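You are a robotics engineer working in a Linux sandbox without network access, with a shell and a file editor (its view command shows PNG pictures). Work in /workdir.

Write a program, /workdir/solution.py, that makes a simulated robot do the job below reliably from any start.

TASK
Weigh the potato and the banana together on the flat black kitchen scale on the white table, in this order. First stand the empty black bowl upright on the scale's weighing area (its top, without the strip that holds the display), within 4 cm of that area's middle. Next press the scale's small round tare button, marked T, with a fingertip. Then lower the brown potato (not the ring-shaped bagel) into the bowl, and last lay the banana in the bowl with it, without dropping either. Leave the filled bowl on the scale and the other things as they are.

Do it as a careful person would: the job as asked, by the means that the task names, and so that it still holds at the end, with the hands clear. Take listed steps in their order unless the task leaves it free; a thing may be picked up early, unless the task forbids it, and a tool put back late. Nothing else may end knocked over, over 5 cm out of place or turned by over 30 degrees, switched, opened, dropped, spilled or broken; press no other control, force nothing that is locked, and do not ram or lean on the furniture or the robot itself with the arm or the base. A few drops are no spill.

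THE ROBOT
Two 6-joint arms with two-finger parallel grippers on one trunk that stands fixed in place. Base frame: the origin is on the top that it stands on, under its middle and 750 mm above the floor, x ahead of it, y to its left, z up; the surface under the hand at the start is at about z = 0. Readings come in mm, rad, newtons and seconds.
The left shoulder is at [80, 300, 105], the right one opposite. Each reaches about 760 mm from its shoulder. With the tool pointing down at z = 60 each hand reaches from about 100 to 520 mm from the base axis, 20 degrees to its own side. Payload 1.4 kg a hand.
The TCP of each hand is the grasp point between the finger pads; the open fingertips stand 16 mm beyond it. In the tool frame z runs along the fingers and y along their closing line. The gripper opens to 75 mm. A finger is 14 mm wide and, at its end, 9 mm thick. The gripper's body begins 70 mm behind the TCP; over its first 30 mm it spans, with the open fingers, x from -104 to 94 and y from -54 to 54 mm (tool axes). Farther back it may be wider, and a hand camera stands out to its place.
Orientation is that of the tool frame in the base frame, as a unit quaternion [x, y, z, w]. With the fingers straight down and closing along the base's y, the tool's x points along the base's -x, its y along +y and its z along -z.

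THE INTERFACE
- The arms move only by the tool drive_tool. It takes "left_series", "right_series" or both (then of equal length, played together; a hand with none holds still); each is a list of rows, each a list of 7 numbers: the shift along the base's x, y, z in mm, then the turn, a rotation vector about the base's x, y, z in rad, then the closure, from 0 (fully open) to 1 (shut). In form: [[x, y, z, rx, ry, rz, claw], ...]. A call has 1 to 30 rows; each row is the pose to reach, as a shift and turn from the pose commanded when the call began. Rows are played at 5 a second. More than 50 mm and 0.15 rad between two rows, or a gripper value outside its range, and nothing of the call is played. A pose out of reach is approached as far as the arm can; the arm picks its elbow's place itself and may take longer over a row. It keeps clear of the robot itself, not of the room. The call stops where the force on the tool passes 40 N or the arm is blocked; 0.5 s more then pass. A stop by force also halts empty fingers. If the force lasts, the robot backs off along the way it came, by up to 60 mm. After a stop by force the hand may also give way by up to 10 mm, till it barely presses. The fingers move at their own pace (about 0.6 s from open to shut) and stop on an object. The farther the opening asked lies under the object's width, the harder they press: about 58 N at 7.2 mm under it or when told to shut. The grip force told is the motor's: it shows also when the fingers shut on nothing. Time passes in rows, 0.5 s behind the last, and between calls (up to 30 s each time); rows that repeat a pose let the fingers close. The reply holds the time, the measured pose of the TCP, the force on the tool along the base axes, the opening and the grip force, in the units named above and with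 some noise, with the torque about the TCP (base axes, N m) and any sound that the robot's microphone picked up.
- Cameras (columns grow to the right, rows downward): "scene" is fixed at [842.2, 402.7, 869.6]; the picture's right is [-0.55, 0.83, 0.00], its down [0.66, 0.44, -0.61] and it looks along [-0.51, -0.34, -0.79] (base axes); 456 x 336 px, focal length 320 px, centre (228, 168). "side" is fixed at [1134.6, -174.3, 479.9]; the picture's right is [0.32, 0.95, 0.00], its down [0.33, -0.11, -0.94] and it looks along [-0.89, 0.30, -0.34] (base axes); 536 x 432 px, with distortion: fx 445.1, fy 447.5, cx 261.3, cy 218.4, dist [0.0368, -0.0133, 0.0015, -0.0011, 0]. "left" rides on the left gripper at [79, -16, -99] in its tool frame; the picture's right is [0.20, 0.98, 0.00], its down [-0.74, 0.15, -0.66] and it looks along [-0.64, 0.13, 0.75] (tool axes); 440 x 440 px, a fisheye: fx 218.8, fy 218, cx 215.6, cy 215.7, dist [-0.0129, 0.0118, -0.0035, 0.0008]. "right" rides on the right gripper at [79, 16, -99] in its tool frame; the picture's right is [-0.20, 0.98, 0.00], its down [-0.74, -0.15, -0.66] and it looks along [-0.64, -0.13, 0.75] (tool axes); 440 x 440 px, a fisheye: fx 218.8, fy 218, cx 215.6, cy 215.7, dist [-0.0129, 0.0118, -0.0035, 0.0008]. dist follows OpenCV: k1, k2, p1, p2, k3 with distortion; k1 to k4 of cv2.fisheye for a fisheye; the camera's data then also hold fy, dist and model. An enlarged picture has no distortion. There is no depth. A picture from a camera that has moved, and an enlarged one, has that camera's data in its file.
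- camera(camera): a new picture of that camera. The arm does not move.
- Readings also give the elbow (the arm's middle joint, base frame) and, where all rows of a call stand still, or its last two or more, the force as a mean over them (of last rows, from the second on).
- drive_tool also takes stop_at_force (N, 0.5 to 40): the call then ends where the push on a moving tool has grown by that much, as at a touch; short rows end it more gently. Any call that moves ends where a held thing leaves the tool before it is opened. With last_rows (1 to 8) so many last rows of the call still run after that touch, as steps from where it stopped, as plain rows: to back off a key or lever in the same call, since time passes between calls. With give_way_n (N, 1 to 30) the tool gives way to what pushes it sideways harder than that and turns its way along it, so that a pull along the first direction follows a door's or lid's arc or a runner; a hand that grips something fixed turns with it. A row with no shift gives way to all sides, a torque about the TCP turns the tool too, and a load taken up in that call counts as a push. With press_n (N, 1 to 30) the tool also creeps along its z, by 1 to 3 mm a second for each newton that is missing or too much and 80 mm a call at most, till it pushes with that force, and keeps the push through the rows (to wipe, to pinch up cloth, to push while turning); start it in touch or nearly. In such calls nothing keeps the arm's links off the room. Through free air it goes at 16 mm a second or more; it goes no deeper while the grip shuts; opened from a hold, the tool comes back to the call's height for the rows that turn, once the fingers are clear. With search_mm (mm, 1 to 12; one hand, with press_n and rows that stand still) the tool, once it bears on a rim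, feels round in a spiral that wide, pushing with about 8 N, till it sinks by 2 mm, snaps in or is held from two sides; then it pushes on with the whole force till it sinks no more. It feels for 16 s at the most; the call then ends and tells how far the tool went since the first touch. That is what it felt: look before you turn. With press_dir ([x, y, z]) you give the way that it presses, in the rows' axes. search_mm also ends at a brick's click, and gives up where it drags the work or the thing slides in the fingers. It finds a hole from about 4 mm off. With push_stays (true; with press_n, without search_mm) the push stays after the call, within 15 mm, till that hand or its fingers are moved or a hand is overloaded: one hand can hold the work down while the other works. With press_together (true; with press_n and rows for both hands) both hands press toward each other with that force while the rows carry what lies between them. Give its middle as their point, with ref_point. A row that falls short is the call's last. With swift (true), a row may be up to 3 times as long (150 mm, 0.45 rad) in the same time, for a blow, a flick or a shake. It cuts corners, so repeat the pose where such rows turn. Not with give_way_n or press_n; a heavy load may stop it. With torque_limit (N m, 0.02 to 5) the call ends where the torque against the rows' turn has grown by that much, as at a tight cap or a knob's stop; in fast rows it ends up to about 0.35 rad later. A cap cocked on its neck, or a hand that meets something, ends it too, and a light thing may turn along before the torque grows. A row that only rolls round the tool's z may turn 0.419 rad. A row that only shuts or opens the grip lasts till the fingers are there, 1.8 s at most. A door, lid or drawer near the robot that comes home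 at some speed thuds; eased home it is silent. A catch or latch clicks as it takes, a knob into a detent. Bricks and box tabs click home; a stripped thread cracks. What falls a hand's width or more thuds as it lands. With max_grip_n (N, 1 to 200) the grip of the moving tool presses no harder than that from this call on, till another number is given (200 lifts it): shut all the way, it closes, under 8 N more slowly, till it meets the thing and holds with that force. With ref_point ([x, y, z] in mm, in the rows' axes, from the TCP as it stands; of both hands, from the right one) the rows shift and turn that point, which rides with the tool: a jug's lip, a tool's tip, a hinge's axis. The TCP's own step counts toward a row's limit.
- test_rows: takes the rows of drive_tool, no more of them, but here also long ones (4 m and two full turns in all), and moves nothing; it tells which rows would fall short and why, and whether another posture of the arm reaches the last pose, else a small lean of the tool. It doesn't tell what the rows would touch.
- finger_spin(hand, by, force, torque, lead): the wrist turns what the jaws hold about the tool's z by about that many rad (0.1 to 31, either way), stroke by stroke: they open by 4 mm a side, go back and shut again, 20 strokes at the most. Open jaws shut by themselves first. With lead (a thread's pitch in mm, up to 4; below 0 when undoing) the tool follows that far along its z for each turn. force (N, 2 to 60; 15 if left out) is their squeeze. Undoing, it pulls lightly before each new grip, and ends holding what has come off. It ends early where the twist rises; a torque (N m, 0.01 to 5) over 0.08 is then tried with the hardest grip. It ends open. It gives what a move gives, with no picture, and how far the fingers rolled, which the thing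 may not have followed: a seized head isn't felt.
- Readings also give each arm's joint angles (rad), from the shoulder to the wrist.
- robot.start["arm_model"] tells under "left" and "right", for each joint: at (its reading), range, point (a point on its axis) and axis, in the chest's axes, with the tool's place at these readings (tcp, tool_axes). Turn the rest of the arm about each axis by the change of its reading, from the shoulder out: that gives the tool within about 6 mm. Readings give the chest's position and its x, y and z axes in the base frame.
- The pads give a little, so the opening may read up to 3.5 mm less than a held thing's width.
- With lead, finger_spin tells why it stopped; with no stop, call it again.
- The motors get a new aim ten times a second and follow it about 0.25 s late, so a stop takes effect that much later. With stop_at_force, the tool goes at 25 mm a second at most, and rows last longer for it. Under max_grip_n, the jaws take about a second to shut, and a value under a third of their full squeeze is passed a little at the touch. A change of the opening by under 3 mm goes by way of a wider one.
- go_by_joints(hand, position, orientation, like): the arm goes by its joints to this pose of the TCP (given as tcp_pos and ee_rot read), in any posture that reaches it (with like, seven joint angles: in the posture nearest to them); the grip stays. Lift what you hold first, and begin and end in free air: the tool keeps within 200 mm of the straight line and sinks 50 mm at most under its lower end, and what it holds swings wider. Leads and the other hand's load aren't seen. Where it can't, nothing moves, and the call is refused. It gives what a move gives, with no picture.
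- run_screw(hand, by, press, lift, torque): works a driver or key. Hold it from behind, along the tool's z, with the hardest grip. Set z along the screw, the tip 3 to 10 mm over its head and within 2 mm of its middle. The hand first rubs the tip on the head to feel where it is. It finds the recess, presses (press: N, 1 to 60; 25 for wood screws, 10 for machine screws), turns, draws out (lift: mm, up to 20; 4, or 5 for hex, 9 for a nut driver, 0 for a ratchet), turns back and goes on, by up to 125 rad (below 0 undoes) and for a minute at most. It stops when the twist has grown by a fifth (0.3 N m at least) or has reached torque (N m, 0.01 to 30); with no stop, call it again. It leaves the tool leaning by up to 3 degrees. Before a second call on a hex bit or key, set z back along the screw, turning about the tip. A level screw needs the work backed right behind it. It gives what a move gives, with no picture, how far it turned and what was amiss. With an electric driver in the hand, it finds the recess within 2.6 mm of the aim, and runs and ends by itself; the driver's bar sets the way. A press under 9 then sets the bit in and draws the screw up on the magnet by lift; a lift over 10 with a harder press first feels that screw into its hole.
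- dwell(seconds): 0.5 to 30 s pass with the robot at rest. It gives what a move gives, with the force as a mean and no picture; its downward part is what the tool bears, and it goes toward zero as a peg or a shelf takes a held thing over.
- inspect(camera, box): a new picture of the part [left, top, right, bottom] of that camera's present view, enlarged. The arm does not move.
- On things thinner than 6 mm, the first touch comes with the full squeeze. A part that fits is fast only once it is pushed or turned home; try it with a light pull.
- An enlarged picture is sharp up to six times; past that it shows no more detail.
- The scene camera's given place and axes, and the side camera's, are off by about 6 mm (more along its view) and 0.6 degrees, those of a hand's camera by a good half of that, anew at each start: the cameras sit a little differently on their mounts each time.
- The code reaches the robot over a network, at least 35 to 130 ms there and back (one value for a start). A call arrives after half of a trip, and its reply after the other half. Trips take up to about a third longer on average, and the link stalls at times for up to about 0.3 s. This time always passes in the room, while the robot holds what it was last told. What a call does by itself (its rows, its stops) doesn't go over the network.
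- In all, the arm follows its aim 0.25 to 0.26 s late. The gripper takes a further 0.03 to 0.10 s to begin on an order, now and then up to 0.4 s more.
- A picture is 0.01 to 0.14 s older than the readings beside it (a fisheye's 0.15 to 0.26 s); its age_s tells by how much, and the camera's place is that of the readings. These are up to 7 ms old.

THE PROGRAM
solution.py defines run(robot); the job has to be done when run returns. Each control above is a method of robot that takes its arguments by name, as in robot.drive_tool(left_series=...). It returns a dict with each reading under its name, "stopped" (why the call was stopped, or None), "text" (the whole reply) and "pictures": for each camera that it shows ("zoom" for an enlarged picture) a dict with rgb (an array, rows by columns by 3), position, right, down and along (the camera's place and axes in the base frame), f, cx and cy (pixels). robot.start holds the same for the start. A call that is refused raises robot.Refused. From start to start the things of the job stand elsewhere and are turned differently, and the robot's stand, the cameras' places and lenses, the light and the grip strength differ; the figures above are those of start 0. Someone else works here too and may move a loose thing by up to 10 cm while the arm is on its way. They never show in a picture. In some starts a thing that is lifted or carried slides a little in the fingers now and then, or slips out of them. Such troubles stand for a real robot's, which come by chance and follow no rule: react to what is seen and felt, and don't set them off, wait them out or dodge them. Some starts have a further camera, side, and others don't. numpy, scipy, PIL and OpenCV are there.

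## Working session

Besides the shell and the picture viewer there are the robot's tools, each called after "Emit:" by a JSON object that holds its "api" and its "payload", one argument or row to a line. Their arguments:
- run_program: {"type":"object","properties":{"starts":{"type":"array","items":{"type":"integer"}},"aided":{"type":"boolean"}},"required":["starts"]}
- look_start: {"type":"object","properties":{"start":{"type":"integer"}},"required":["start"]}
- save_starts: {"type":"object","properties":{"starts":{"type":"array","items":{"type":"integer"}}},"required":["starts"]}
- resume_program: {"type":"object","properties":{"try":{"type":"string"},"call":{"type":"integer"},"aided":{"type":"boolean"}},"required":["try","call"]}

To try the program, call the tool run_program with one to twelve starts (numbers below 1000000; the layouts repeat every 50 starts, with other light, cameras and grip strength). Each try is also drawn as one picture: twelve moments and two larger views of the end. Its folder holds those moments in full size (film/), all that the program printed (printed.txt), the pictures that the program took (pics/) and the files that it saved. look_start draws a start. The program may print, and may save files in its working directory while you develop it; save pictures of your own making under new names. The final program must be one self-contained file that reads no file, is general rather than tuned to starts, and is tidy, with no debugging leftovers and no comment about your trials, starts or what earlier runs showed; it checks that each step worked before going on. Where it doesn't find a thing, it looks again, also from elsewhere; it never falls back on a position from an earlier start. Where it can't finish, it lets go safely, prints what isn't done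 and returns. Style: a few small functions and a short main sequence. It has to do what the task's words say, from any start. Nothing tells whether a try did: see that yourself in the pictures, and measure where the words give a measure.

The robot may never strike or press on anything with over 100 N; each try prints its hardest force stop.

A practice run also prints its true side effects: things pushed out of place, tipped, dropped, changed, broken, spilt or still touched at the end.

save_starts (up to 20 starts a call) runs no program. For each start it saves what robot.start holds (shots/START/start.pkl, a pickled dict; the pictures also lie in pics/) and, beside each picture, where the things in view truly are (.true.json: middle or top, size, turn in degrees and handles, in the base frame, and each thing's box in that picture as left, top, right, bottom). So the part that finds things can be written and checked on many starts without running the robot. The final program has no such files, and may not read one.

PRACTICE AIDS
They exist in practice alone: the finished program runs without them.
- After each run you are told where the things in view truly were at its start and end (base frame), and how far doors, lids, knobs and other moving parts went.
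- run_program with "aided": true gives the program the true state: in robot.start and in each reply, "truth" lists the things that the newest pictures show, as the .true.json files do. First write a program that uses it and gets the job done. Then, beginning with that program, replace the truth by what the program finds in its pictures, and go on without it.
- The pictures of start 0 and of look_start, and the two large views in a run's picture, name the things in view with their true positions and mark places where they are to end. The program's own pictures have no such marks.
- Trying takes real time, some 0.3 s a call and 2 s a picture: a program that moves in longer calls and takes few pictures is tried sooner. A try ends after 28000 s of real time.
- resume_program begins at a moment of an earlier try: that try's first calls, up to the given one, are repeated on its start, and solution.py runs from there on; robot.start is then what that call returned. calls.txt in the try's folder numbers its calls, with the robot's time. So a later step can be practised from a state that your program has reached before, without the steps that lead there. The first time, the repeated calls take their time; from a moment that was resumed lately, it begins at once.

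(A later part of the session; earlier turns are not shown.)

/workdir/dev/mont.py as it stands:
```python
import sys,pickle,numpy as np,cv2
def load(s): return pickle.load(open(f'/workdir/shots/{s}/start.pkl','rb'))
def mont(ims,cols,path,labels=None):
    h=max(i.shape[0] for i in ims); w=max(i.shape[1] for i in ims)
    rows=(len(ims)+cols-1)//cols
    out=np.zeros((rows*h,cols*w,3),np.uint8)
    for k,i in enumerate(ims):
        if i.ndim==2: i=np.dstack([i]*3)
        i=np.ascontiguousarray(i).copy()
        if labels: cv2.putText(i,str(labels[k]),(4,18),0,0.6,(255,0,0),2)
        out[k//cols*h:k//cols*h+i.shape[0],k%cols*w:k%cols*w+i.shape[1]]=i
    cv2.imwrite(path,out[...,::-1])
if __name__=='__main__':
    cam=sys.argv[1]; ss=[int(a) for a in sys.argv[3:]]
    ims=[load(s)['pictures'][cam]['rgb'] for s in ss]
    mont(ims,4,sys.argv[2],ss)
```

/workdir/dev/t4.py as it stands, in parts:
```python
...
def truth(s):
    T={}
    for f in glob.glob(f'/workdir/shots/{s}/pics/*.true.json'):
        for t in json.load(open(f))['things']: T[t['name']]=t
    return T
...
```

```bash
cd /workdir; mkdir -p src; cat > src/a_geom.py <<'E'
"""Weigh a potato and a banana together in a bowl on a kitchen scale.

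Lengths are in mm, poses are 4 x 4 matrices in the robot's base frame.
"""
import itertools
from collections import namedtuple

import cv2
import numpy as np
from numpy.linalg import inv, norm
from scipy.ndimage import map_coordinates
from scipy.optimize import least_squares
from scipy.spatial.transform import Rotation


class Trouble(Exception):
    """A step could not be done."""


# ---------------------------------------------------------------- geometry

def pose(position=(0, 0, 0), turn=(0, 0, 0)):
    """The pose with this position and this rotation vector."""
    matrix = np.eye(4)
    matrix[:3, :3] = cv2.Rodrigues(np.array(turn, float))[0]
    matrix[:3, 3] = position
    return matrix


def turned(axis, degrees):
    return pose(turn=np.eye(3)["xyz".index(axis)] * np.radians(degrees))


def raised(where, height):
    return pose((0, 0, height)) @ where


def apply(where, points):
    return np.asarray(points, float) @ where[:3, :3].T + where[:3, 3]


def difference(goal, start):
    """The shift and the turn, in base axes, that lead from start to goal."""
    turn = Rotation.from_matrix(goal[:3, :3] @ start[:3, :3].T).as_rotvec()
    return np.r_[goal[:3, 3] - start[:3, 3], turn]


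def nudged(start, step):
    """The inverse of difference."""
    return pose(start[:3, 3] + step[:3], step[3:]) @ pose(-start[:3, 3]) @ start


def heading(vector):
    return np.degrees(np.arctan2(vector[1], vector[0]))


def circle(radius, height=0.0, count=72):
    angle = np.linspace(0, 2 * np.pi, count, endpoint=False)
    return np.c_[radius * np.cos(angle), radius * np.sin(angle), np.full(count, height)]


def polyline(corners, count):
    """Evenly spaced rows along the line through these rows."""
    corners = np.array(corners, float)
    run = np.r_[0, np.cumsum(norm(np.diff(corners[:, :2], axis=0), axis=1))]
    return np.column_stack([np.interp(np.linspace(0, run[-1], count), run, c) for c in corners.T])
E
cat > src/b_things.py <<'E'


# ---------------------------------------------------------------- the things

# A thing's outline(eye) gives, in the thing's own frame, the points of its
# outline as seen from the eye, and the outward direction at each of them.
Thing = namedtuple("Thing", "name colour outline height turns balls")

SCALE_TOP = 18.0
PAN_MIDDLE = np.array([-18.0, 0.0, 0.0])
DISPLAY_MIDDLE = np.array([86.0, 0.0, 0.0])
BUTTON_TOP = np.array([86.0, 55.0, 3.0])
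BOWL_RADIUS, BOWL_HEIGHT = 85.5, 70.0

# The fruits as unions of balls: x, y, z, radius.
POTATO_BALLS = np.c_[circle(1, 0, 16) * [18.5, 6.5, 0], np.full(16, 24.0)]
BANANA_BALLS = polyline([
    (-67, -35, 0, 7), (-62, -29, 0, 11), (-52, -17, 0, 14.3), (-41, -7, 0, 16.3),
    (-28, 1, 0, 17.7), (-14, 7, 0, 18.5), (0, 10.5, 0, 18.5), (16, 9.5, 0, 18),
    (31, 6, 0, 17.4), (45, 0, 0, 16.7), (58, -7, 0, 14.2), (65, -10, 0, 10),
    (72, -14, 0, 6), (83, -24, 0, 4.5), (94, -34, 0, 4)], 40)


def box_outline(length, width, corner, count):
    along, across = np.linspace(-1, 1, count) * (length / 2 - corner), np.linspace(-1, 1, count) * (width / 2 - corner)
    rows = [(x, s * width / 2, 0, 0, s, 0) for x in along for s in (1, -1)]
    rows += [(s * length / 2, y, 0, s, 0, 0) for y in across for s in (1, -1)]
    return np.hsplit(np.array(rows), 2)


def free_edge(points, outward, eye, undercut):
    """Of a top edge, the part that is not seen against the thing's own side."""
    free = ((eye - points) * outward).sum(1) < undercut * (eye[2] - points[:, 2])
    return points[free], outward[free]


def scale_outline(eye):
    edge, outward = free_edge(*box_outline(220, 170, 24, 18), eye, 0.03)
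    window, inward = box_outline(24, 60, 4, 8)
    return np.r_[edge, window + DISPLAY_MIDDLE], np.r_[outward, -inward]


def bowl_outline(eye):
    return free_edge(circle(BOWL_RADIUS, -3), circle(1), eye, 0.35)


def balls_outline(balls):
    def outline(eye):
        sight = balls[:, :3] - eye
        reach = norm(sight, axis=1, keepdims=True)
        sight, sine = sight / reach, balls[:, 3:] / reach
        first = np.cross(sight, [0.6, 0.8, 0.01])
        first /= norm(first, axis=1, keepdims=True)
        ring = circle(1, 0, 40)[:, :, None, None]
        outward = ring[:, 0] * first + ring[:, 1] * np.cross(sight, first)
        rays = sight * np.sqrt(1 - sine ** 2) + outward * sine
        depth = (np.arcsin(sine.T) - np.arccos(np.clip(rays @ sight.T, -1, 1))) * reach.T
        seen = depth.max(-1) < 0.1
        points, outward = (eye + rays * reach * np.sqrt(1 - sine ** 2))[seen], outward[seen]
        once = np.unique(np.floor(points / 5), axis=0, return_index=True)[1]
        return points[once], outward[once]
    return outline


def turns(span, step, flips=(0,)):
    return [turned("z", yaw) @ turned("x", flip) for yaw in range(0, span, step) for flip in flips]


SCALE = Thing("scale", "dark", scale_outline, SCALE_TOP, turns(360, 5), None)
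BOWL = Thing("bowl", "dark", bowl_outline, BOWL_HEIGHT, turns(1, 1), None)
POTATO = Thing("potato", "brown", balls_outline(POTATO_BALLS), 24.0, turns(180, 15), POTATO_BALLS)
BANANA = Thing("banana", "yellow", balls_outline(BANANA_BALLS), 17.5, turns(360, 8, (0, 180)), BANANA_BALLS)
E
cat > src/c_see.py <<'E'


# ---------------------------------------------------------------- seeing

ON_TABLE = np.array([30, 30, 0.01, 1e-4, 1e-4, 0.5])    # how far a fit may shift and turn a thing
ANY_WAY = np.array([30, 30, 30, 0.3, 0.3, 0.3])


def ramp(value, zero, one):
    return np.clip((value - zero) / (one - zero), 0, 1)


class Picture:
    """A camera's picture, as maps of the colours that tell the things apart."""

    def __init__(self, data):
        self.data = data
        self.pose = np.vstack([np.column_stack([data[k] for k in ("right", "down", "along", "position")]),
                               [0, 0, 0, 1]])
        rgb = cv2.GaussianBlur(data["rgb"].astype(np.float32), (0, 0), 0.7)
        least = rgb.min(2)
        low, high = np.percentile(least, [80, 97])
        rgb /= np.median(rgb[(least >= low) & (least <= high)], axis=0) + 1
        hue, saturation, value = cv2.split(cv2.cvtColor(rgb, cv2.COLOR_RGB2HSV))
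        coloured = ramp(saturation, 0.18, 0.36) * ramp(value, 0.12, 0.25)
        self.light = rgb.mean(2)
        self.maps = {"dark": 1.3 * (1 - np.minimum(self.light, 1)),
                     "brown": coloured * ramp(hue, 20, 26) * ramp(hue, 48, 43),
                     "yellow": coloured * ramp(hue, 44, 49) * ramp(hue, 85, 75)}

    def project(self, points):
        """The pixels (column, row) of these points."""
        x, y, z = np.moveaxis(apply(inv(self.pose), points), -1, 0)
        data, radius = self.data, np.hypot(x, y) + 1e-9
        if data.get("model") == "fisheye":
            angle = np.arctan2(radius, z)
            factor = angle * np.polyval([*data["dist"][::-1], 1], angle ** 2) / radius
        else:
            factor = 1 / np.maximum(z, 1e-3)
        return np.stack([data["cx"] + data["f"] * x * factor,
                         data["cy"] + data.get("fy", data["f"]) * y * factor], -1)

    def sample(self, image, pixels):
        """The image's values at these pixels; nan outside the picture."""
        values = map_coordinates(image, [pixels[..., 1], pixels[..., 0]], order=1, cval=np.nan)
        if self.data.get("model") == "fisheye":
            values[norm(pixels - [self.data["cx"], self.data["cy"]], axis=-1) > 1.08 * self.data["f"]] = np.nan
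        return values


def candidates(picture, thing, middle, reach, height, count=4):
    """The level poses near the middle at which the thing's outline matches the picture best."""
    step = 2.5
    grid = np.arange(-reach - 130, reach + 130, step)
    x, y = np.meshgrid(middle[0] + grid, middle[1] + grid)
    view = picture.sample(picture.maps[thing.colour], picture.project(np.dstack([x, y, np.full_like(x, height)])))
    view = np.nan_to_num(view, nan=0.3).astype(np.float32)
    points, outward = thing.outline(np.array([0, 0, 1e5]))
    scores = []
    for turn in thing.turns:
        kernel = np.zeros((121, 121), np.float32)
        for offset in (-7, -4, 4, 7):
            cell = np.rint(apply(turn, points + offset * outward) / step).astype(int) + 60
            np.add.at(kernel, (cell[:, 1], cell[:, 0]), -np.sign(offset) / (2 * len(points)))
        scores.append(cv2.filter2D(view, -1, kernel))
    best, which = np.max(scores, axis=0), np.argmax(scores, axis=0)
    best[np.maximum(abs(x - middle[0]), abs(y - middle[1])) > reach] = -1
    for _ in range(count):
        cell = np.unravel_index(best.argmax(), best.shape)
        if best[cell] > 0.15:
            yield pose((x[cell], y[cell], height)) @ thing.turns[which[cell]]
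        best[np.hypot(x - x[cell], y - y[cell]) < 30] = -1


def fit(picture, thing, guess, freedom, reaches=(14, 10, 6, 4, 3)):
    """Pull the thing's outline onto the picture's edges. Gives the pose and the share that lies on an edge."""
    step, share = np.zeros(6), 0.0
    for reach in reaches:
        where = nudged(guess, step * freedom)
        points, outward = thing.outline(apply(inv(where), picture.pose[:3, 3]))
        if len(points) < 12:
            return guess, 0.0
        sight = apply(where, points) - picture.pose[:3, 3]
        pixels = picture.project(apply(where, points))
        out = picture.project(apply(where, points + outward)) - pixels
        up = where[:3, :3].T @ sight.T if thing.balls is not None else np.array([[0], [0], [1]])
        along = picture.project(apply(where, points + np.cross(outward, (up / norm(up, axis=0)).T))) - pixels
        normal = along[:, ::-1] * [1, -1] / (norm(along, axis=1, keepdims=True) + 1e-9)
        normal *= np.sign((normal * out).sum(1, keepdims=True))
        per_mm = max(np.median(norm(along, axis=1)), 0.6)
        probe = pixels[:, None] + np.linspace(-reach, reach, 81)[:, None] * per_mm * normal[:, None]
        image = picture.maps[thing.colour]
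        fall = np.nan_to_num(picture.sample(image, probe - normal[:, None]) - picture.sample(image, probe + normal[:, None]))
        edges = probe[np.arange(len(points)), fall.argmax(1)]
        sharp = fall.max(1) > 0.12

        def misses(trial):
            moved = picture.project(apply(nudged(guess, trial * freedom), points[sharp]))
            return ((moved - edges[sharp]) * normal[sharp]).sum(1) / per_mm

        step = least_squares(lambda trial: np.r_[misses(trial), trial], step, loss="cauchy", f_scale=reach / 4).x
        share = np.sum(abs(misses(step)) < (1.2 if thing.balls is None else 2.5)) / len(points)
    return nudged(guess, step * freedom), share


def find(picture, thing, middle, reach, height=None, freedom=ON_TABLE):
    """The best fit of the thing near the middle, and the share of its outline that is seen."""
    guesses = candidates(picture, thing, middle, reach, height or thing.height)
    return max((fit(picture, thing, guess, freedom) for guess in guesses), key=lambda f: f[1], default=(None, 0.0))
E
cat > dev/tscene.py <<'E'
import sys,os,time; sys.path.insert(0,'dev')
exec(''.join(open(f'src/{f}').read() for f in ['a_geom.py','b_things.py','c_see.py']))
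from mont import mont,load
from t4 import truth
np.set_printoptions(suppress=True,linewidth=200)
names={'scale':'kitchen scale pan','bowl':'takeout bowl','potato':'potato','banana':'banana'}
ims=[];ss=sys.argv[1:] or sorted(os.listdir('shots'),key=int)
for s in ss:
    st=load(s); T=truth(s); P=Picture(st['pictures']['scene']); row=f'{s:>3}'; im=st['pictures']['scene']['rgb'].copy(); t0=time.time()
    for th in (SCALE,BOWL,POTATO,BANANA):
        fits=sorted([fit(P,th,g,ON_TABLE) for g in candidates(P,th,(330,0),520,th.height)],key=lambda f:-f[1])
        t=T[names[th.name]]; c=np.array(t.get('centre',t.get('top')))
        if not fits: row+=' | none'; continue
        w,sh=fits[0]; p=apply(w,PAN_MIDDLE) if th is SCALE else w[:3,3]
        oth=max([f[1] for f in fits if norm(f[0][:2,3]-w[:2,3])>30],default=0)
        dy=heading(w[:,0])-t.get('yaw',0)
        dy={'scale':(dy+90+180)%360-180,'potato':(dy+90)%180-90,'bowl':0,'banana':dy}[th.name]
        row+=' | %s %4.0f %4.0f %5.1f %.2f/%.2f'%(th.name[:3],*(p-c)[:2],dy,sh,oth)
        for u in P.project(apply(w,th.outline(apply(inv(w),P.pose[:3,3]))[0])): cv2.circle(im,(int(round(u[0])),int(round(u[1]))),0,(255,0,255),-1)
    print(row,'%.1fs'%(time.time()-t0)); ims.append(im)
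mont(ims[:12],4,'view/a.png',ss)
E
python3 dev/tscene.py
```

```text
  0 | sca  -19   -6  -0.1 0.87/0.30 | bow  -13   -1   0.0 0.41/0.33 | pot  -21   -9   0.8 1.00/0.60 | ban  -29   -4  13.4 0.99/0.55 5.6s
  1 | sca   -3   12   0.4 0.87/0.50 | bow   -5   14   0.0 0.95/0.28 | pot   -2   10   5.8 1.00/0.53 | ban   -6   12  11.3 1.00/0.32 5.5s
  2 | sca    1   -0   0.8 0.96/0.47 | bow   -1    2   0.0 0.68/0.28 | pot    1    0   3.9 1.00/0.51 | ban   -3   -1  11.6 0.98/0.37 5.9s
  3 | sca   -3   -8   0.7 0.70/0.42 | bow   -3   -9   0.0 0.75/0.31 | pot   -1   -5  -2.0 0.96/0.51 | ban   -2   -7  11.1 1.00/0.34 6.8s
  4 | sca  -10   -1  -0.1 0.94/0.52 | bow   -8   -1   0.0 0.73/0.24 | pot   -9   -0   4.1 1.00/0.54 | ban  -12   -0  11.2 1.00/0.00 6.5s
  5 | sca   -7   -1   0.6 0.99/0.40 | bow  -10   -1   0.0 0.90/0.25 | pot   -6   -3   2.4 1.00/0.51 | ban  -11   -2  11.9 1.00/0.00 6.3s
  6 | sca   11  -14   0.1 0.99/0.22 | bow    8  -11   0.0 0.74/0.26 | pot    6  -16   2.2 1.00/0.55 | ban   10  -12 -168.2 1.00/0.00 6.9s
  7 | sca   -9    8   0.4 0.91/0.53 | bow   -8   10   0.0 0.73/0.25 | pot   -9    9  -6.8 0.85/0.57 | ban  -10   10  11.0 1.00/0.00 6.6s
  8 | sca    2   -9  -0.3 1.00/0.22 | bow    2   -9   0.0 0.96/0.19 | pot    3  -10   2.7 0.98/0.58 | ban    4   -9 -168.3 1.00/0.32 6.9s
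  9 | sca  -10   -7  -1.0 0.93/0.21 | bow  -14  -11   0.0 0.92/0.35 | pot   -5   -7  -3.8 1.00/0.54 | ban   -7  -11 -168.0 1.00/0.00 7.7s
 10 | sca   12    8  -0.2 0.94/0.57 | bow   13    8   0.0 0.96/0.50 | pot   12    7   3.4 1.00/0.54 | ban    8    9  11.8 1.00/0.00 6.8s
 11 | sca  -10    3   0.3 0.93/0.46 | bow  -12    3   0.0 0.50/0.29 | pot   -7    3   1.7 1.00/0.52 | ban  -14    1  12.6 1.00/0.00 5.5s
 12 | sca   11    2   0.9 0.79/0.32 | bow    7    8   0.0 0.69/0.40 | pot   10   -1   7.1 1.00/0.54 | ban    3    3  12.3 0.99/0.00 5.4s
 13 | sca  -14   -8   0.8 0.72/0.30 | bow  -14   -8   0.0 0.50/0.25 | pot  -11   -7   6.3 0.98/0.53 | ban  -15   -8  11.8 1.00/0.36 5.3s
 14 | sca   -2    9  -0.1 0.99/0.55 | bow   -1    9   0.0 1.00/0.25 | pot   -1    9  -0.3 1.00/0.56 | ban   -4    9  11.6 1.00/0.55 5.2s
 15 | sca   10    5   0.8 0.95/0.40 | bow    2    9   0.0 0.62/0.52 | pot   12   -2  -5.0 0.98/0.59 | ban    1    1  13.9 1.00/0.00 5.7s
 16 | sca   -7   -8  -0.4 0.90/0.27 | bow   -4   -8   0.0 0.61/0.50 | pot   -5   -5  12.5 0.82/0.62 | ban   -7   -6  11.8 1.00/0.00 5.8s
 17 | sca   -1    2  -0.3 0.95/0.44 | bow    3    3   0.0 0.61/0.31 | pot   -2    3   4.3 1.00/0.52 | ban   -2    4  10.7 1.00/0.50 5.6s
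 18 | sca   -3    8   0.4 0.97/0.49 | bow   -4    8   0.0 0.86/0.32 | pot   -1    9   3.9 1.00/0.53 | ban   -5    8  11.2 1.00/0.33 5.8s
 19 | sca   -1  -11   0.2 0.83/0.38 | bow   -1  -11   0.0 0.62/0.28 | pot    1  -10   8.8 0.98/0.56 | ban   -3  -12  12.0 1.00/0.48 6.3s
 20 | sca    9   -8   0.6 0.83/0.40 | bow    9  -13   0.0 0.71/0.28 | pot   15   -7  10.1 0.76/0.52 | ban    9  -12  12.4 1.00/0.00 5.5s
 21 | sca  -11    3   0.8 0.93/0.52 | bow  -13    3   0.0 0.97/0.31 | pot   -7    4   4.0 1.00/0.50 | ban  -14    0  12.3 1.00/0.00 5.4s
 22 | sca   -9   11   0.4 0.96/0.49 | bow  -11   14   0.0 0.74/0.24 | pot  -10    7   4.6 1.00/0.50 | ban  -15   11  11.7 1.00/0.00 6.2s
 23 | sca   -9   -3  -0.1 0.90/0.43 | bow   -3   -4   0.0 0.96/0.31 | pot  -11   -0   2.1 1.00/0.51 | ban   -5    0  10.1 1.00/0.30 6.9s
 24 | sca  -16   11   0.5 0.91/0.42 | bow  -17   13   0.0 0.64/0.34 | pot  -14   10   3.7 1.00/0.53 | ban  -20   11  11.5 1.00/0.38 5.5s
 25 | sca  -15    7  -0.0 0.82/0.32 | bow  -13    5   0.0 0.82/0.25 | pot  -15   10   7.2 1.00/0.55 | ban  -14    8  11.4 1.00/0.35 5.7s
 26 | sca   33   -5 178.5 0.46/0.40 | bow   -7   -0   0.0 0.53/0.39 | pot   -8   -3   7.9 1.00/0.54 | ban  -10   -2  11.7 1.00/0.00 5.9s
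 27 | sca  -12   12   0.8 0.90/0.47 | bow  -14   13   0.0 0.91/0.25 | pot  -10   14   3.9 1.00/0.52 | ban  -15   11  11.6 1.00/0.00 5.8s
 28 | sca    3    1   0.2 0.92/0.41 | bow    3    4   0.0 0.54/0.26 | pot    3   -3   3.4 1.00/0.52 | ban   -4    0  12.1 0.99/0.30 5.8s
 29 | sca    5    4   0.0 0.90/0.58 | bow    4    6   0.0 0.93/0.27 | pot    5    2   1.3 1.00/0.54 | ban    2    4  11.2 1.00/0.00 5.4s
 50 | sca  -15    7   0.3 0.99/0.40 | bow  -16    7   0.0 0.50/0.25 | pot  -14    9   3.7 1.00/0.52 | ban  -18    8  10.9 1.00/0.00 5.9s
 53 | sca  -17   -7   0.5 0.92/0.48 | bow  -18  -11   0.0 0.76/0.33 | pot  -12   -7   7.2 1.00/0.55 | ban  -16   -9  11.8 1.00/0.36 5.5s
 56 | sca   -8    9  -0.4 0.74/0.36 | bow  -10   11   0.0 0.86/0.42 | pot   -8    7   1.7 1.00/0.55 | ban   -8    9 -168.6 1.00/0.44 5.3s
 58 | sca   -4    1  -0.2 0.91/0.41 | bow   -1   -3   0.0 0.66/0.46 | pot   -4    4   3.1 1.00/0.54 | ban    1   -1 -167.4 0.99/0.00 5.9s
 59 | sca   14    1  -0.8 0.96/0.37 | bow   10    1   0.0 0.90/0.41 | pot   19    0   5.9 0.96/0.56 | ban   16    1 -167.8 0.99/0.50 5.5s
 60 | sca    1   -2   0.7 0.97/0.38 | bow   -1   -1   0.0 0.97/0.21 | pot    4   -3   4.0 1.00/0.54 | ban   -4   -4  12.3 1.00/0.00 5.5s
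 62 | sca   -1    4   0.0 0.99/0.47 | bow   -2    5   0.0 0.68/0.28 | pot   -2    2   5.6 1.00/0.53 | ban   -5    4  12.1 1.00/0.00 7.1s
 64 | sca    0   -7  -0.5 0.94/0.44 | bow    2  -10   0.0 0.94/0.29 | pot    2   -6  -1.4 0.96/0.55 | ban    1   -8  11.4 1.00/0.33 5.9s
 66 | sca   -4  -18   0.7 0.50/0.26 | bow   -4  -15   0.0 0.83/0.37 | pot   -7  -18  -0.2 1.00/0.56 | ban   -8  -15  11.7 0.70/0.32 4.9s
 69 | sca   -9   -7   0.4 0.93/0.42 | bow   -9   -7   0.0 0.81/0.31 | pot   -8   -6   6.0 1.00/0.54 | ban  -11   -7  11.4 0.99/0.33 5.0s
```

```bash
cd /workdir; python3 - <<'E'
s=open('src/c_see.py').read()
s=s.replace('''        self.maps = {"dark": 1.3 * (1 - np.minimum(self.light, 1)),
''','''        dark = 1.3 * (1 - np.minimum(self.light, 1))
        green = ramp(rgb[..., 1] - np.maximum(rgb[..., 0], rgb[..., 2]), 0.015, 0.05) * ramp(saturation, 0.3, 0.22)
        self.maps = {"dark": dark, "green": green, "not green": dark - 0.8 * green,
''')
open('src/c_see.py','w').write(s)
s=open('src/b_things.py').read()
s=s.replace('Thing("scale", "dark"','Thing("scale", "not green"')
open('src/b_things.py','w').write(s)
E
cat > src/d_arm.py <<'E'


# ---------------------------------------------------------------- the arms

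JOINTS = [0, 1, 3, 4, 5, 6]     # the readings list a seventh joint that does not move
OPEN = 75.0
TIP = 16.0                      # the fingertips stand this far beyond the TCP
FINGERS_DOWN = turned("y", 180)


class Arm:
    """One arm. Its poses are true ones: the readings, less the errors that calibrate finds."""

    def __init__(self, robot, side):
        self.robot, self.side, self.reply = robot, side, robot.start
        model, chest = robot.start["arm_model"][side], np.array(robot.start["chest position"])
        self.rest, self.limits, self.axes, self.pivots = (
            np.array(model[key])[JOINTS] for key in ("at", "range", "axis", "point"))
        self.pivots += chest
        self.rest_tool = pose(chest + model["tcp"], Rotation.from_matrix(np.transpose(model["tool_axes"])).as_rotvec())
        self.mount = inv(self.read_tool()) @ Picture(robot.start["pictures"][side]).pose
        self.errors = np.zeros(8)       # of the six joints, and of the foot in x and y
        self.gap = OPEN

    def read(self, name):
        return np.array(self.reply[f"{self.side}_{name}"])

    def read_tool(self):
        return pose(self.read("tcp_pos"), Rotation.from_quat(self.read("ee_rot")).as_rotvec())

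    def angles(self):
        return self.read("joint angles")[JOINTS]

    def forward(self, angles, errors):
        """The tool's pose at these joint readings, and how it changes with each."""
        frame, lines = pose((*errors[6:], 0)), []
        for axis, pivot, angle in zip(self.axes, self.pivots, angles + errors[:6] - self.rest):
            lines.append((frame[:3, :3] @ axis, apply(frame, pivot)))
            joint = pose(turn=axis * angle)
            joint[:3, 3] = pivot - joint[:3, :3] @ pivot
            frame = frame @ joint
        tool = frame @ self.rest_tool
        axes, pivots = np.swapaxes(lines, 0, 1)
        return tool, np.c_[np.cross(axes, tool[:3, 3] - pivots), axes].T

    def tool(self):
        return self.forward(self.angles(), self.errors)[0]

    def bearing(self, point):
        return heading(np.asarray(point)[:2] - self.pivots[0, :2])

    def solve(self, goal):
        """The joint readings that give this pose, and how far (rad) they stay from the arm's limits."""
        angles, weight = self.rest.copy(), np.array([1, 1, 1, 200, 200, 200])
        angles[0] = np.radians(self.bearing(goal[:3, 3])) * self.axes[0, 2]
        angles[1:4] = 0.43, 1.3, 1.2
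        for _ in range(25):
            tool, slopes = self.forward(angles, self.errors)
            miss, slopes = difference(goal, tool) * weight, slopes * weight[:, None]
            if norm(miss) < 0.1:
                angles[5] = (angles[5] + np.pi) % (2 * np.pi) - np.pi
                return angles, min(np.min(angles - self.limits[:, 0]), np.min(self.limits[:, 1] - angles))
            step = np.linalg.solve(slopes.T @ slopes + 20 * np.eye(6), slopes.T @ miss)
            angles += step * min(1, 0.6 / abs(step).max())
        return angles, -1.0

    def reaches(self, goal):
        return self.solve(goal)[1] > 0.08

    def leaned(self, goal, degrees):
        """The pose with the fingers swung away from the arm's foot."""
        axis = apply(turned("z", self.bearing(goal[:3, 3])), (0, -np.radians(degrees), 0))
        return nudged(goal, np.r_[0, 0, 0, axis])

    def within_reach(self, goal):
        """The pose, leaned as little as the arm needs to get there."""
        for degrees in range(0, 60, 4):
            if self.reaches(self.leaned(goal, degrees)):
                return self.leaned(goal, degrees)
        raise Trouble(f"the {self.side} arm does not reach {goal[:3, 3].round()}")

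    def hovering(self, point, roll=0.0, lean=0.0):
        upright = pose(point) @ turned("z", self.bearing(point) + roll) @ FINGERS_DOWN
        return self.within_reach(self.leaned(upright, lean))

    def play(self, steps, **options):
        """Play these steps from the present pose. Gives why the call was stopped, or None."""
        rows = [[*map(float, step), 1 - self.gap / OPEN] for step in steps]
        self.reply = self.robot.drive_tool(**{f"{self.side}_series": rows}, **options)
        return self.reply["stopped"]

    def go(self, goal, pace=30.0, **options):
        """Move the TCP in a straight line, by pace mm a row. Gives why it stopped short, or None."""
        first, last, here = self.angles(), self.solve(goal)[0], self.tool()

        def waypoint(part):
            tool = self.forward(first + part * (last - first), self.errors)[0]
            tool[:3, 3] = here[:3, 3] + part * (goal[:3, 3] - here[:3, 3])
            return tool

        turn = sum(norm(difference(waypoint(p + 0.1), waypoint(p))[3:]) for p in np.arange(0, 1, 0.1))
        count = 1 + int(max(norm(goal[:3, 3] - here[:3, 3]) / pace, turn / min(0.11, pace / 200)))
        path = [self.as_read(waypoint(part), first + part * (last - first)) for part in np.arange(count + 1) / count]
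        path.append(path[-1])
        for start in range(0, count + 1, 20):
            stopped = self.play([difference(p, path[start]) for p in path[start + 1:start + 21]], **options)
            if stopped:
                return stopped
        return None

    def as_read(self, tool, angles):
        """What the readings tell when the tool has this pose, near these joint angles."""
        return self.forward(angles, np.zeros(8))[0] @ inv(self.forward(angles, self.errors)[0]) @ tool

    def settle(self, goal, pace=30.0, **options):
        """Go there, and make up for what the soft joints leave."""
        for _ in range(3):
            stopped = self.go(goal, pace, **options)
            if stopped or norm(difference(goal, self.tool())[:3]) < 1.5:
                break
        return stopped

    def grip(self, gap, rows=3, **options):
        """Ease the fingers to this gap."""
        self.gap = gap
        self.play([np.zeros(6)] * rows, **options)

    def look(self):
        picture = Picture(self.robot.camera(camera=self.side)["pictures"][self.side])
        picture.pose = self.tool() @ self.mount
        return picture


def fingertips(picture, light, arm):
    """Where the two open fingertips are in the picture, and where in the tool frame."""
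    corners = np.array([[5.9, side * (OPEN / 2 + 2), TIP - 0.5] for side in (1, -1)])
    pixels = []
    for expected in picture.project(apply(picture.pose @ inv(arm.mount), corners)):
        offsets = np.arange(-20, 20, 0.25)
        window = picture.sample(light, expected + np.dstack(np.meshgrid(offsets, offsets)))
        labels = cv2.connectedComponents((window < np.mean(np.percentile(window, [3, 70]))).astype(np.uint8))[1]
        rows, columns = np.nonzero(labels == np.bincount(labels[-1], minlength=2)[1:].argmax() + 1)
        if not len(rows) or rows.min() == 0:
            return None
        pixels.append(expected + [offsets[columns[rows <= rows.min() + 4]].mean(), offsets[rows.min()]])
    return np.array(pixels), corners


def solve_errors(arm, scale, views):
    """Find the joints' errors and the camera's true seat from views of the scale: (angles, picture, its pose)."""
    picture = views[0][1]
    tips = fingertips(picture, np.max([view[1].light for view in views], axis=0), arm)
    corners = np.array([(x, y, 0) for x in (-100, 100) for y in (-80, 80)])
    spread = np.r_[[0.035] * 6, 9, 9, [3.5] * 3, [0.005] * 3]

    def misses(trial):
        errors, seat = np.split(trial * spread, [8])
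        mount, rows = nudged(arm.mount, seat), [trial]
        for angles, view, seen in views:
            camera = arm.forward(angles, errors)[0] @ mount
            rows.append(apply(camera @ inv(view.pose) @ seen, corners) - apply(scale, corners))
        if tips:
            rows.append(2 * (picture.project(apply(picture.pose @ inv(mount), tips[1])) - tips[0]))
        return np.concatenate([row.ravel() for row in rows])

    solution = least_squares(misses, np.zeros(14), loss="soft_l1", f_scale=2).x
    arm.errors, seat = np.split(solution * spread, [8])
    arm.mount = nudged(arm.mount, seat)
    return np.sqrt(np.mean(misses(solution)[14:] ** 2))
E
cat > dev/tcal.py <<'E'
import sys,os,time,pickle; sys.path.insert(0,'dev')
exec(''.join(open(f'src/{f}').read() for f in ['a_geom.py','b_things.py','c_see.py','d_arm.py']))
from types import SimpleNamespace as NS
np.set_printoptions(suppress=True,linewidth=200,precision=1)
for s in (1,2,6,7,4,8):
    L=pickle.load(open(f'runs/004_start{s}/log.pkl','rb'))
    T={t['name']:t for t in L[0][1]['truth']}; sc=T['kitchen scale']
    S,sh=find(Picture(L[0][1]['pictures']['scene']),SCALE,(330,0),300)
    off=S[:3,3]-[*sc['centre'][:2],18]
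    for h in('left','right'):
        A=Arm(NS(start=L[0][1]),h); V=[]; m0=A.mount.copy()
        for t,r in L:
            if h+'_tcp_pos' in r: A.reply=r
            if t=='open' and h in r['pictures']: op=(A.angles(),Picture(r['pictures'][h]))
            if t=='view' and h in r['pictures']:
                p=Picture(r['pictures'][h]); p.pose=A.tool()@A.mount
                w,sh=find(p,SCALE,S[:3,3],60,freedom=ANY_WAY)
                V.append((A.angles(),p,w,sh))
        use=[V[i][:3] for i in (3,4,5) if V[i][3]>.5]
        rms=solve_errors(A,S,use)
        E=[difference(A.forward(q,A.errors)[0]@A.mount@inv(p.pose)@w,S) for q,p,w,sh in V]
        print(s,h,'share',np.array([v[3] for v in V])*100//1,'rms %.1f'%rms,np.degrees(A.errors[:6]),A.errors[6:],'true shift',off[:2],'seat',(A.mount-m0)[:3,3])
        print('     dxy',np.array([norm(e[:2]) for e in E]),'dz',np.array([e[2] for e in E]),'rot',np.degrees([norm(e[3:]) for e in E]),end=' ')
        q,p=op; p.pose=A.forward(q,A.errors)[0]@A.mount
        for th,n in((BOWL,'takeout bowl'),(POTATO,'potato')):
            c=np.array(T[n]['centre'])+off
            if abs(c[1]-p.pose[1,3])<160:
                w,sh=find(p,th,c,50)
                if w is not None: print(th.name,(w[:2,3]-c[:2]),'%.2f'%sh,end=' ')
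                if w is not None and th is BOWL: print('z',fit(p,th,w,np.array([30,30,30,1e-4,1e-4,.1]))[0][2,3].round(1),end='')
        print()
E
python3 dev/tcal.py; python3 dev/tscene.py 26 8 25 66 19 12 13 20
```

```text
1 left share [82. 64. 77. 75. 79. 79. 75. 73. 77.] rms 4.3 [-1.4 -1.6  2.  -3.9 -0.   0.6] [-21.6   0.6] true shift [-2.6 12.7] seat [ 3.5 -4.  -1. ]
     dxy [0.5 0.4 4.  0.6 1.6 1.8 2.4 2.1 0.9] dz [-3.2 -1.2 -0.3 -0.7  0.9 -0.3  0.  -1.8 -2.5] rot [0.9 0.4 0.5 0.6 0.4 0.5 0.7 0.8 0.3] bowl [-14.2  -5.5] 0.58 z 65.9
1 right share [76. 74. 71. 49. 80. 70. 64. 58. 69.] rms 5.0 [-0.7  0.1  0.8  1.4 -0.5  1.4] [ 3.6 12.6] true shift [-2.6 12.7] seat [-5.6  0.6  4.6]
     dxy [ 3.1  2.3  0.9 23.   0.7  0.7  3.7  1.1  2.8] dz [-3.1 -1.1  0.7 -7.5 -0.   0.  -0.  -1.1  0.1] rot [1.2 0.5 0.8 9.6 0.8 0.9 2.1 1.6 0.3] potato [-7.4 -4.2] 1.00 
2 left share [94. 74. 82. 89. 89. 85. 83. 67. 74.] rms 3.0 [-0.6 -1.1  1.5  0.6  3.6  0.6] [  0.4 -13.3] true shift [0.9 0. ] seat [-1.7 -0.3 -3.1]
     dxy [2.5 1.  1.8 0.6 0.3 0.8 2.4 0.4 0.8] dz [-2.6 -1.2 -0.2 -1.1  1.  -0.1 -0.7 -1.3 -0.9] rot [1.7 0.2 0.2 0.8 0.5 0.3 1.7 0.8 0.2] bowl [-11.6   1.8] 0.67 z 68.1
2 right share [89. 75. 77. 79. 88. 84. 70. 72. 77.] rms 3.0 [-1.6 -2.   3.1 -1.6 -0.2 -0.5] [-4.8 10.3] true shift [0.9 0. ] seat [ 4.6  2.5 -0.3]
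     dxy [ 4.3  2.5  1.4  0.4  1.   1.6 17.4  3.7  2.8] dz [ -6.3  -1.4   0.3   1.   -0.9  -0.3 -12.1  -2.9  -1.7] rot [2.6 0.2 0.3 0.3 0.6 0.1 1.4 0.2 0.7] potato [-20.2   1.3] 0.92 
6 left share [100.  46.  69.  65.  88.  90.  89.  61.  53.] rms 2.3 [-0.8  0.  -0.   0.1  0.1 -0.7] [  7.4 -14. ] true shift [ 11.1 -14. ] seat [ 3.6 -1.9 -0.1]
     dxy [0.6 2.2 1.4 0.5 0.5 0.9 2.8 1.2 2.7] dz [-2.  -0.6 -0.1 -0.4  0.5 -0.1 -0.1 -1.3 -0.6] rot [0.1 1.1 0.2 0.1 0.3 0.6 0.6 0.4 1. ] potato [-7.9  4.3] 0.94 
6 right share [100.  64.  74.  90.  66.  82.  90.  60.  59.] rms 2.9 [-1.6 -0.4  0.8 -0.4  0.1 -1.6] [ 3.9 -8.5] true shift [ 11.1 -14. ] seat [1.6 5.1 0.4]
     dxy [ 0.5 56.   1.1  0.4  0.4  0.8  2.1  0.3  0.7] dz [-2.  28.4  0.6  0.4 -0.1 -0.3  0.  -2.  -1.3] rot [ 0.4 64.8  0.3  0.3  0.5  0.1  0.7  0.6  1.4] bowl [-15.7  -3.5] 0.92 z 66.8
7 left share [95. 75. 71. 90. 88. 74. 81. 77. 77.] rms 3.2 [-1.8 -0.5  0.8  0.2 -0.7  1.5] [-12.8   2.2] true shift [-9.   8.7] seat [ 2.5  4.1 -0.3]
     dxy [4.4 1.  1.7 0.4 0.5 0.6 1.2 0.4 1.6] dz [-4.8 -1.3 -0.4 -0.5  0.3  0.1 -1.4 -0.5 -0.9] rot [1.8 0.4 0.8 0.8 0.4 0.4 1.2 0.3 0.3] bowl [-9.5  1. ] 0.85 z 69.5
7 right share [77. 76. 81. 80. 80. 85. 54. 69. 74.] rms 1.2 [-0.3 -1.8  1.7 -0.1  0.7 -0.5] [-12.   12.5] true shift [-9.   8.7] seat [-0.7  1.  -0.3]
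     dxy [ 4.2  0.4  1.8  0.6  0.9  1.8 10.7  3.   1. ] dz [ -6.7   0.4   0.    1.2  -0.5  -0.7 -10.   -4.1  -0.5] rot [1.9 0.3 0.2 0.2 0.5 0.2 1.2 0.5 0.6] potato [-13.4  -8. ] 0.62 
4 left share [82. 73. 81. 90. 82. 86. 79. 73. 76.] rms 3.0 [-0.5 -1.4  2.1 -1.7  1.3  2.4] [-16.6  -8. ] true shift [-10.3  -0.7] seat [-1.2  4.   0.2]
     dxy [3.5 0.7 1.7 0.5 0.1 0.5 2.9 1.9 0.6] dz [-5.  -1.7 -0.1 -0.4  0.6 -0.2  0.8 -2.9 -1.5] rot [2.6 0.2 0.3 0.4 0.4 0.3 0.7 0.3 0.4] bowl [-21.7   0.9] 0.72 z 62.7
4 right share [79. 70. 69. 84. 75. 72. 70. 69. 81.] rms 3.6 [-2.3 -0.3  0.7 -0.4 -2.4  3.5] [-18.2   2.6] true shift [-10.3  -0.7] seat [ 4.6  4.4 -0.2]
     dxy [3.  1.7 2.6 0.6 0.8 1.4 0.8 2.5 2.1] dz [-3.1 -2.9 -0.   0.7 -0.9 -0.3 -1.7 -1.3 -1.7] rot [1.2 0.2 1.1 0.4 1.3 1.2 0.7 0.7 0.4] potato [-10.8   1.1] 1.00 
8 left share [82. 52. 56. 71. 90. 80. 89. 86. 51.] rms 2.3 [ 2.  -1.   0.5 -2.7  0.  -1.5] [-3.4 -5.7] true shift [ 1.7 -9.3] seat [ 1.9 -2.6 -0.6]
     dxy [ 1.1 37.7  1.8  0.2  0.4  0.5  1.5  3.6 39.2] dz [-1.7 17.4  0.2 -0.4  0.1  0.3  0.7 -1.5 10.7] rot [  0.3 164.8   0.6   0.4   0.3   0.3   0.6   0.8 164.2] potato [ 3.4 -0.6] 0.80 
8 right share [95. 63. 84. 93. 74. 90. 90. 72. 63.] rms 6.5 [ 0.  -0.4  0.7 -1.2  1.4 -0.9] [-3.7 -6.1] true shift [ 1.7 -9.3] seat [ 3.3  7.5 -0.6]
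     dxy [1.6 1.5 1.  0.1 0.5 0.6 0.9 2.6 1.4] dz [-1.1 -0.1  0.3  0.7 -0.6 -0.1  0.2 -1.1 -1.2] rot [0.3 0.8 0.2 0.2 0.4 0.2 0.4 1.  0.9] bowl [-7.5 -3.5] 0.87 z 66.4
 26 | sca   -4   -4  -0.7 0.50/0.40 | bow   -7   -0   0.0 0.53/0.39 | pot   -8   -3   7.9 1.00/0.54 | ban  -10   -2  11.7 1.00/0.00 7.0s
  8 | sca    2   -9  -0.5 1.00/0.17 | bow    2   -9   0.0 0.96/0.19 | pot    3  -10   2.7 0.98/0.58 | ban    4   -9 -168.3 1.00/0.32 6.6s
 25 | sca  -15    7  -0.0 0.84/0.49 | bow  -13    5   0.0 0.82/0.25 | pot  -15   10   7.2 1.00/0.55 | ban  -14    8  11.4 1.00/0.35 5.7s
 66 | sca   -4  -18   0.2 0.53/0.26 | bow   -4  -15   0.0 0.83/0.37 | pot   -7  -18  -0.2 1.00/0.56 | ban   -8  -15  11.7 0.70/0.32 5.9s
 19 | sca   -1  -11   0.3 0.85/0.40 | bow   -1  -11   0.0 0.62/0.28 | pot    1  -10   8.8 0.98/0.56 | ban   -3  -12  12.0 1.00/0.48 6.7s
 12 | sca   11    2   1.0 0.84/0.50 | bow    7    8   0.0 0.69/0.40 | pot   10   -1   7.1 1.00/0.54 | ban    3    3  12.3 0.99/0.00 5.6s
 13 | sca  -14   -7   0.8 0.76/0.33 | bow  -14   -8   0.0 0.50/0.25 | pot  -11   -7   6.3 0.98/0.53 | ban  -15   -8  11.8 1.00/0.36 6.4s
 20 | sca   10   -9   0.6 0.85/0.42 | bow    9  -13   0.0 0.71/0.28 | pot   15   -7  10.1 0.76/0.52 | ban    9  -12  12.4 1.00/0.00 5.9s
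```

```bash
cd /workdir; df -h . | tail -1; python3 - <<'E'
s=open('src/d_arm.py').read()
s=s.replace("spread = np.r_[[0.035] * 6, 9, 9,","spread = np.r_[0.017, [0.03] * 5, 9, 9,")
s=s.replace('''        if not len(rows) or rows.min() == 0:
            return None''','''        if not len(rows) or window[:12].min() < 0.4:
            return None''')
s=s.replace('''rows.append(apply(camera @ inv(view.pose) @ seen, corners) - apply(scale, corners))''','''rows.append(0.5 * (apply(camera @ inv(view.pose) @ seen, corners) - apply(scale, corners)))''')
s=s.replace('''least_squares(misses, np.zeros(14), loss="soft_l1", f_scale=2).x''','''least_squares(misses, np.zeros(14), loss="soft_l1", f_scale=3).x''')
s+='''

def calibrate(arm, scale):
    """Look at the scale from several sides to learn how far the hand truly is from its readings."""
    views, bearing = [], arm.bearing(scale[:3, 3])
    for roll in (-55, 0, 55):
        arm.go(arm.hovering(apply(pose(scale[:3, 3]) @ turned("z", bearing + roll), (45, 0, 90)), roll, 8))
        picture = arm.look()
        seen, share = find(picture, SCALE, scale[:3, 3], 60, freedom=ANY_WAY)
        note("calib view", share, seen is not None and difference(seen, scale).round(2))
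        if share > 0.55:
            views.append((arm.angles(), picture, seen))
    rms = solve_errors(arm, scale, views)
    note("calib", arm.side, rms, np.degrees(arm.errors[:6]), arm.errors[6:], arm.mount[:3, 3])
'''
s=s.replace('''    corners = np.array([(x, y, 0) for x in (-100''','''    note("tips", tips and tips[0])
    corners = np.array([(x, y, 0) for x in (-100''')
open('src/d_arm.py','w').write(s)
E
cat > dev/harness.py <<'E'


import pickle as _pk
np.set_printoptions(suppress=True, linewidth=200, precision=1)
_LOG, _NOTES = [], []
def note(*a):
    t = ' '.join('%.2f' % x if isinstance(x, float) else str(x) for x in a)
    _NOTES.append('[%d] ' % len(_LOG) + t)
class _Rec:
    def __init__(s, r): s.r = r; s.start = r.start; s.Refused = r.Refused; _LOG.append(('start', {}, r.start))
    def __getattr__(s, n):
        def f(**k):
            rep = getattr(s.r, n)(**k); _LOG.append((n, k, rep))
            extra = [l for l in rep['text'].split('\n') if 'sound' in l.lower() or 'hear' in l.lower()]
            if rep.get('stopped') or extra: note('   !!', n, rep.get('stopped'), extra)
            return rep
        return f
_run = run
def run(robot):
    try: _run(_Rec(robot))
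    finally:
        _pk.dump(_LOG, open('log.pkl', 'wb')); open('notes.txt', 'w').write('\n'.join(_NOTES) + '\n')
E
cat > dev/build.sh <<'E'
#!/bin/bash
cd /workdir; cat src/[a-d]_*.py "$@" dev/harness.py > solution.py; python3 -m py_compile solution.py
E
chmod +x dev/build.sh
cat > dev/x1.py <<'E'


def run(robot):
    T={t['name']:t for t in robot.start['truth']}
    scale,sh=find(Picture(robot.start['pictures']['scene']),SCALE,(330,0),300)
    c=np.array(T['kitchen scale pan']['top']); off=apply(scale,PAN_MIDDLE)-c
    things=[np.array(t['centre'][:2]) for n,t in T.items() if 'centre' in t]
    for side,sg in(('left',1),('right',-1)):
        arm=Arm(robot,side)
        home=arm.hovering((330,300*sg,150))
        arm.go(home)
        calibrate(arm,scale)
        arm.grip(0)
        spots=[(apply(scale,(0,0,0)),18)]
        for cand in ([(x,y*sg) for x in(230,260,290) for y in(200,240,280,320,360,400)],[(x,y*sg) for x in(430,460,490) for y in(160,200,240,280,320,360,420)]):
            p=max(cand,key=lambda p:min(norm(np.array(p)-t) for t in things))
            if min(norm(np.array(p)-t) for t in things)>115: spots.append((np.r_[p,0]+off*[1,1,0],0))
        for p,z in spots:
            arm.go(arm.hovering(p+[0,0,130-z],0,10))
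            g=arm.hovering(p+[0,0,35],0,10); arm.settle(g)
            f0=arm.read('contact_force')
            st=arm.go(raised(g,-30),pace=3,stop_at_force=5)
            t=arm.tool(); low=min(apply(t,[(6,0,16),(-6,0,16)])[:,2])
            note('TOUCH',side,p,'low %.1f'%(low-z),f0,arm.read('contact_force'))
            arm.go(arm.hovering(p+[0,0,130-z],0,10))
        arm.go(home)
E
dev/build.sh dev/x1.py
```

```text
/dev/vda        252G  1.7G   80G   3% /
```

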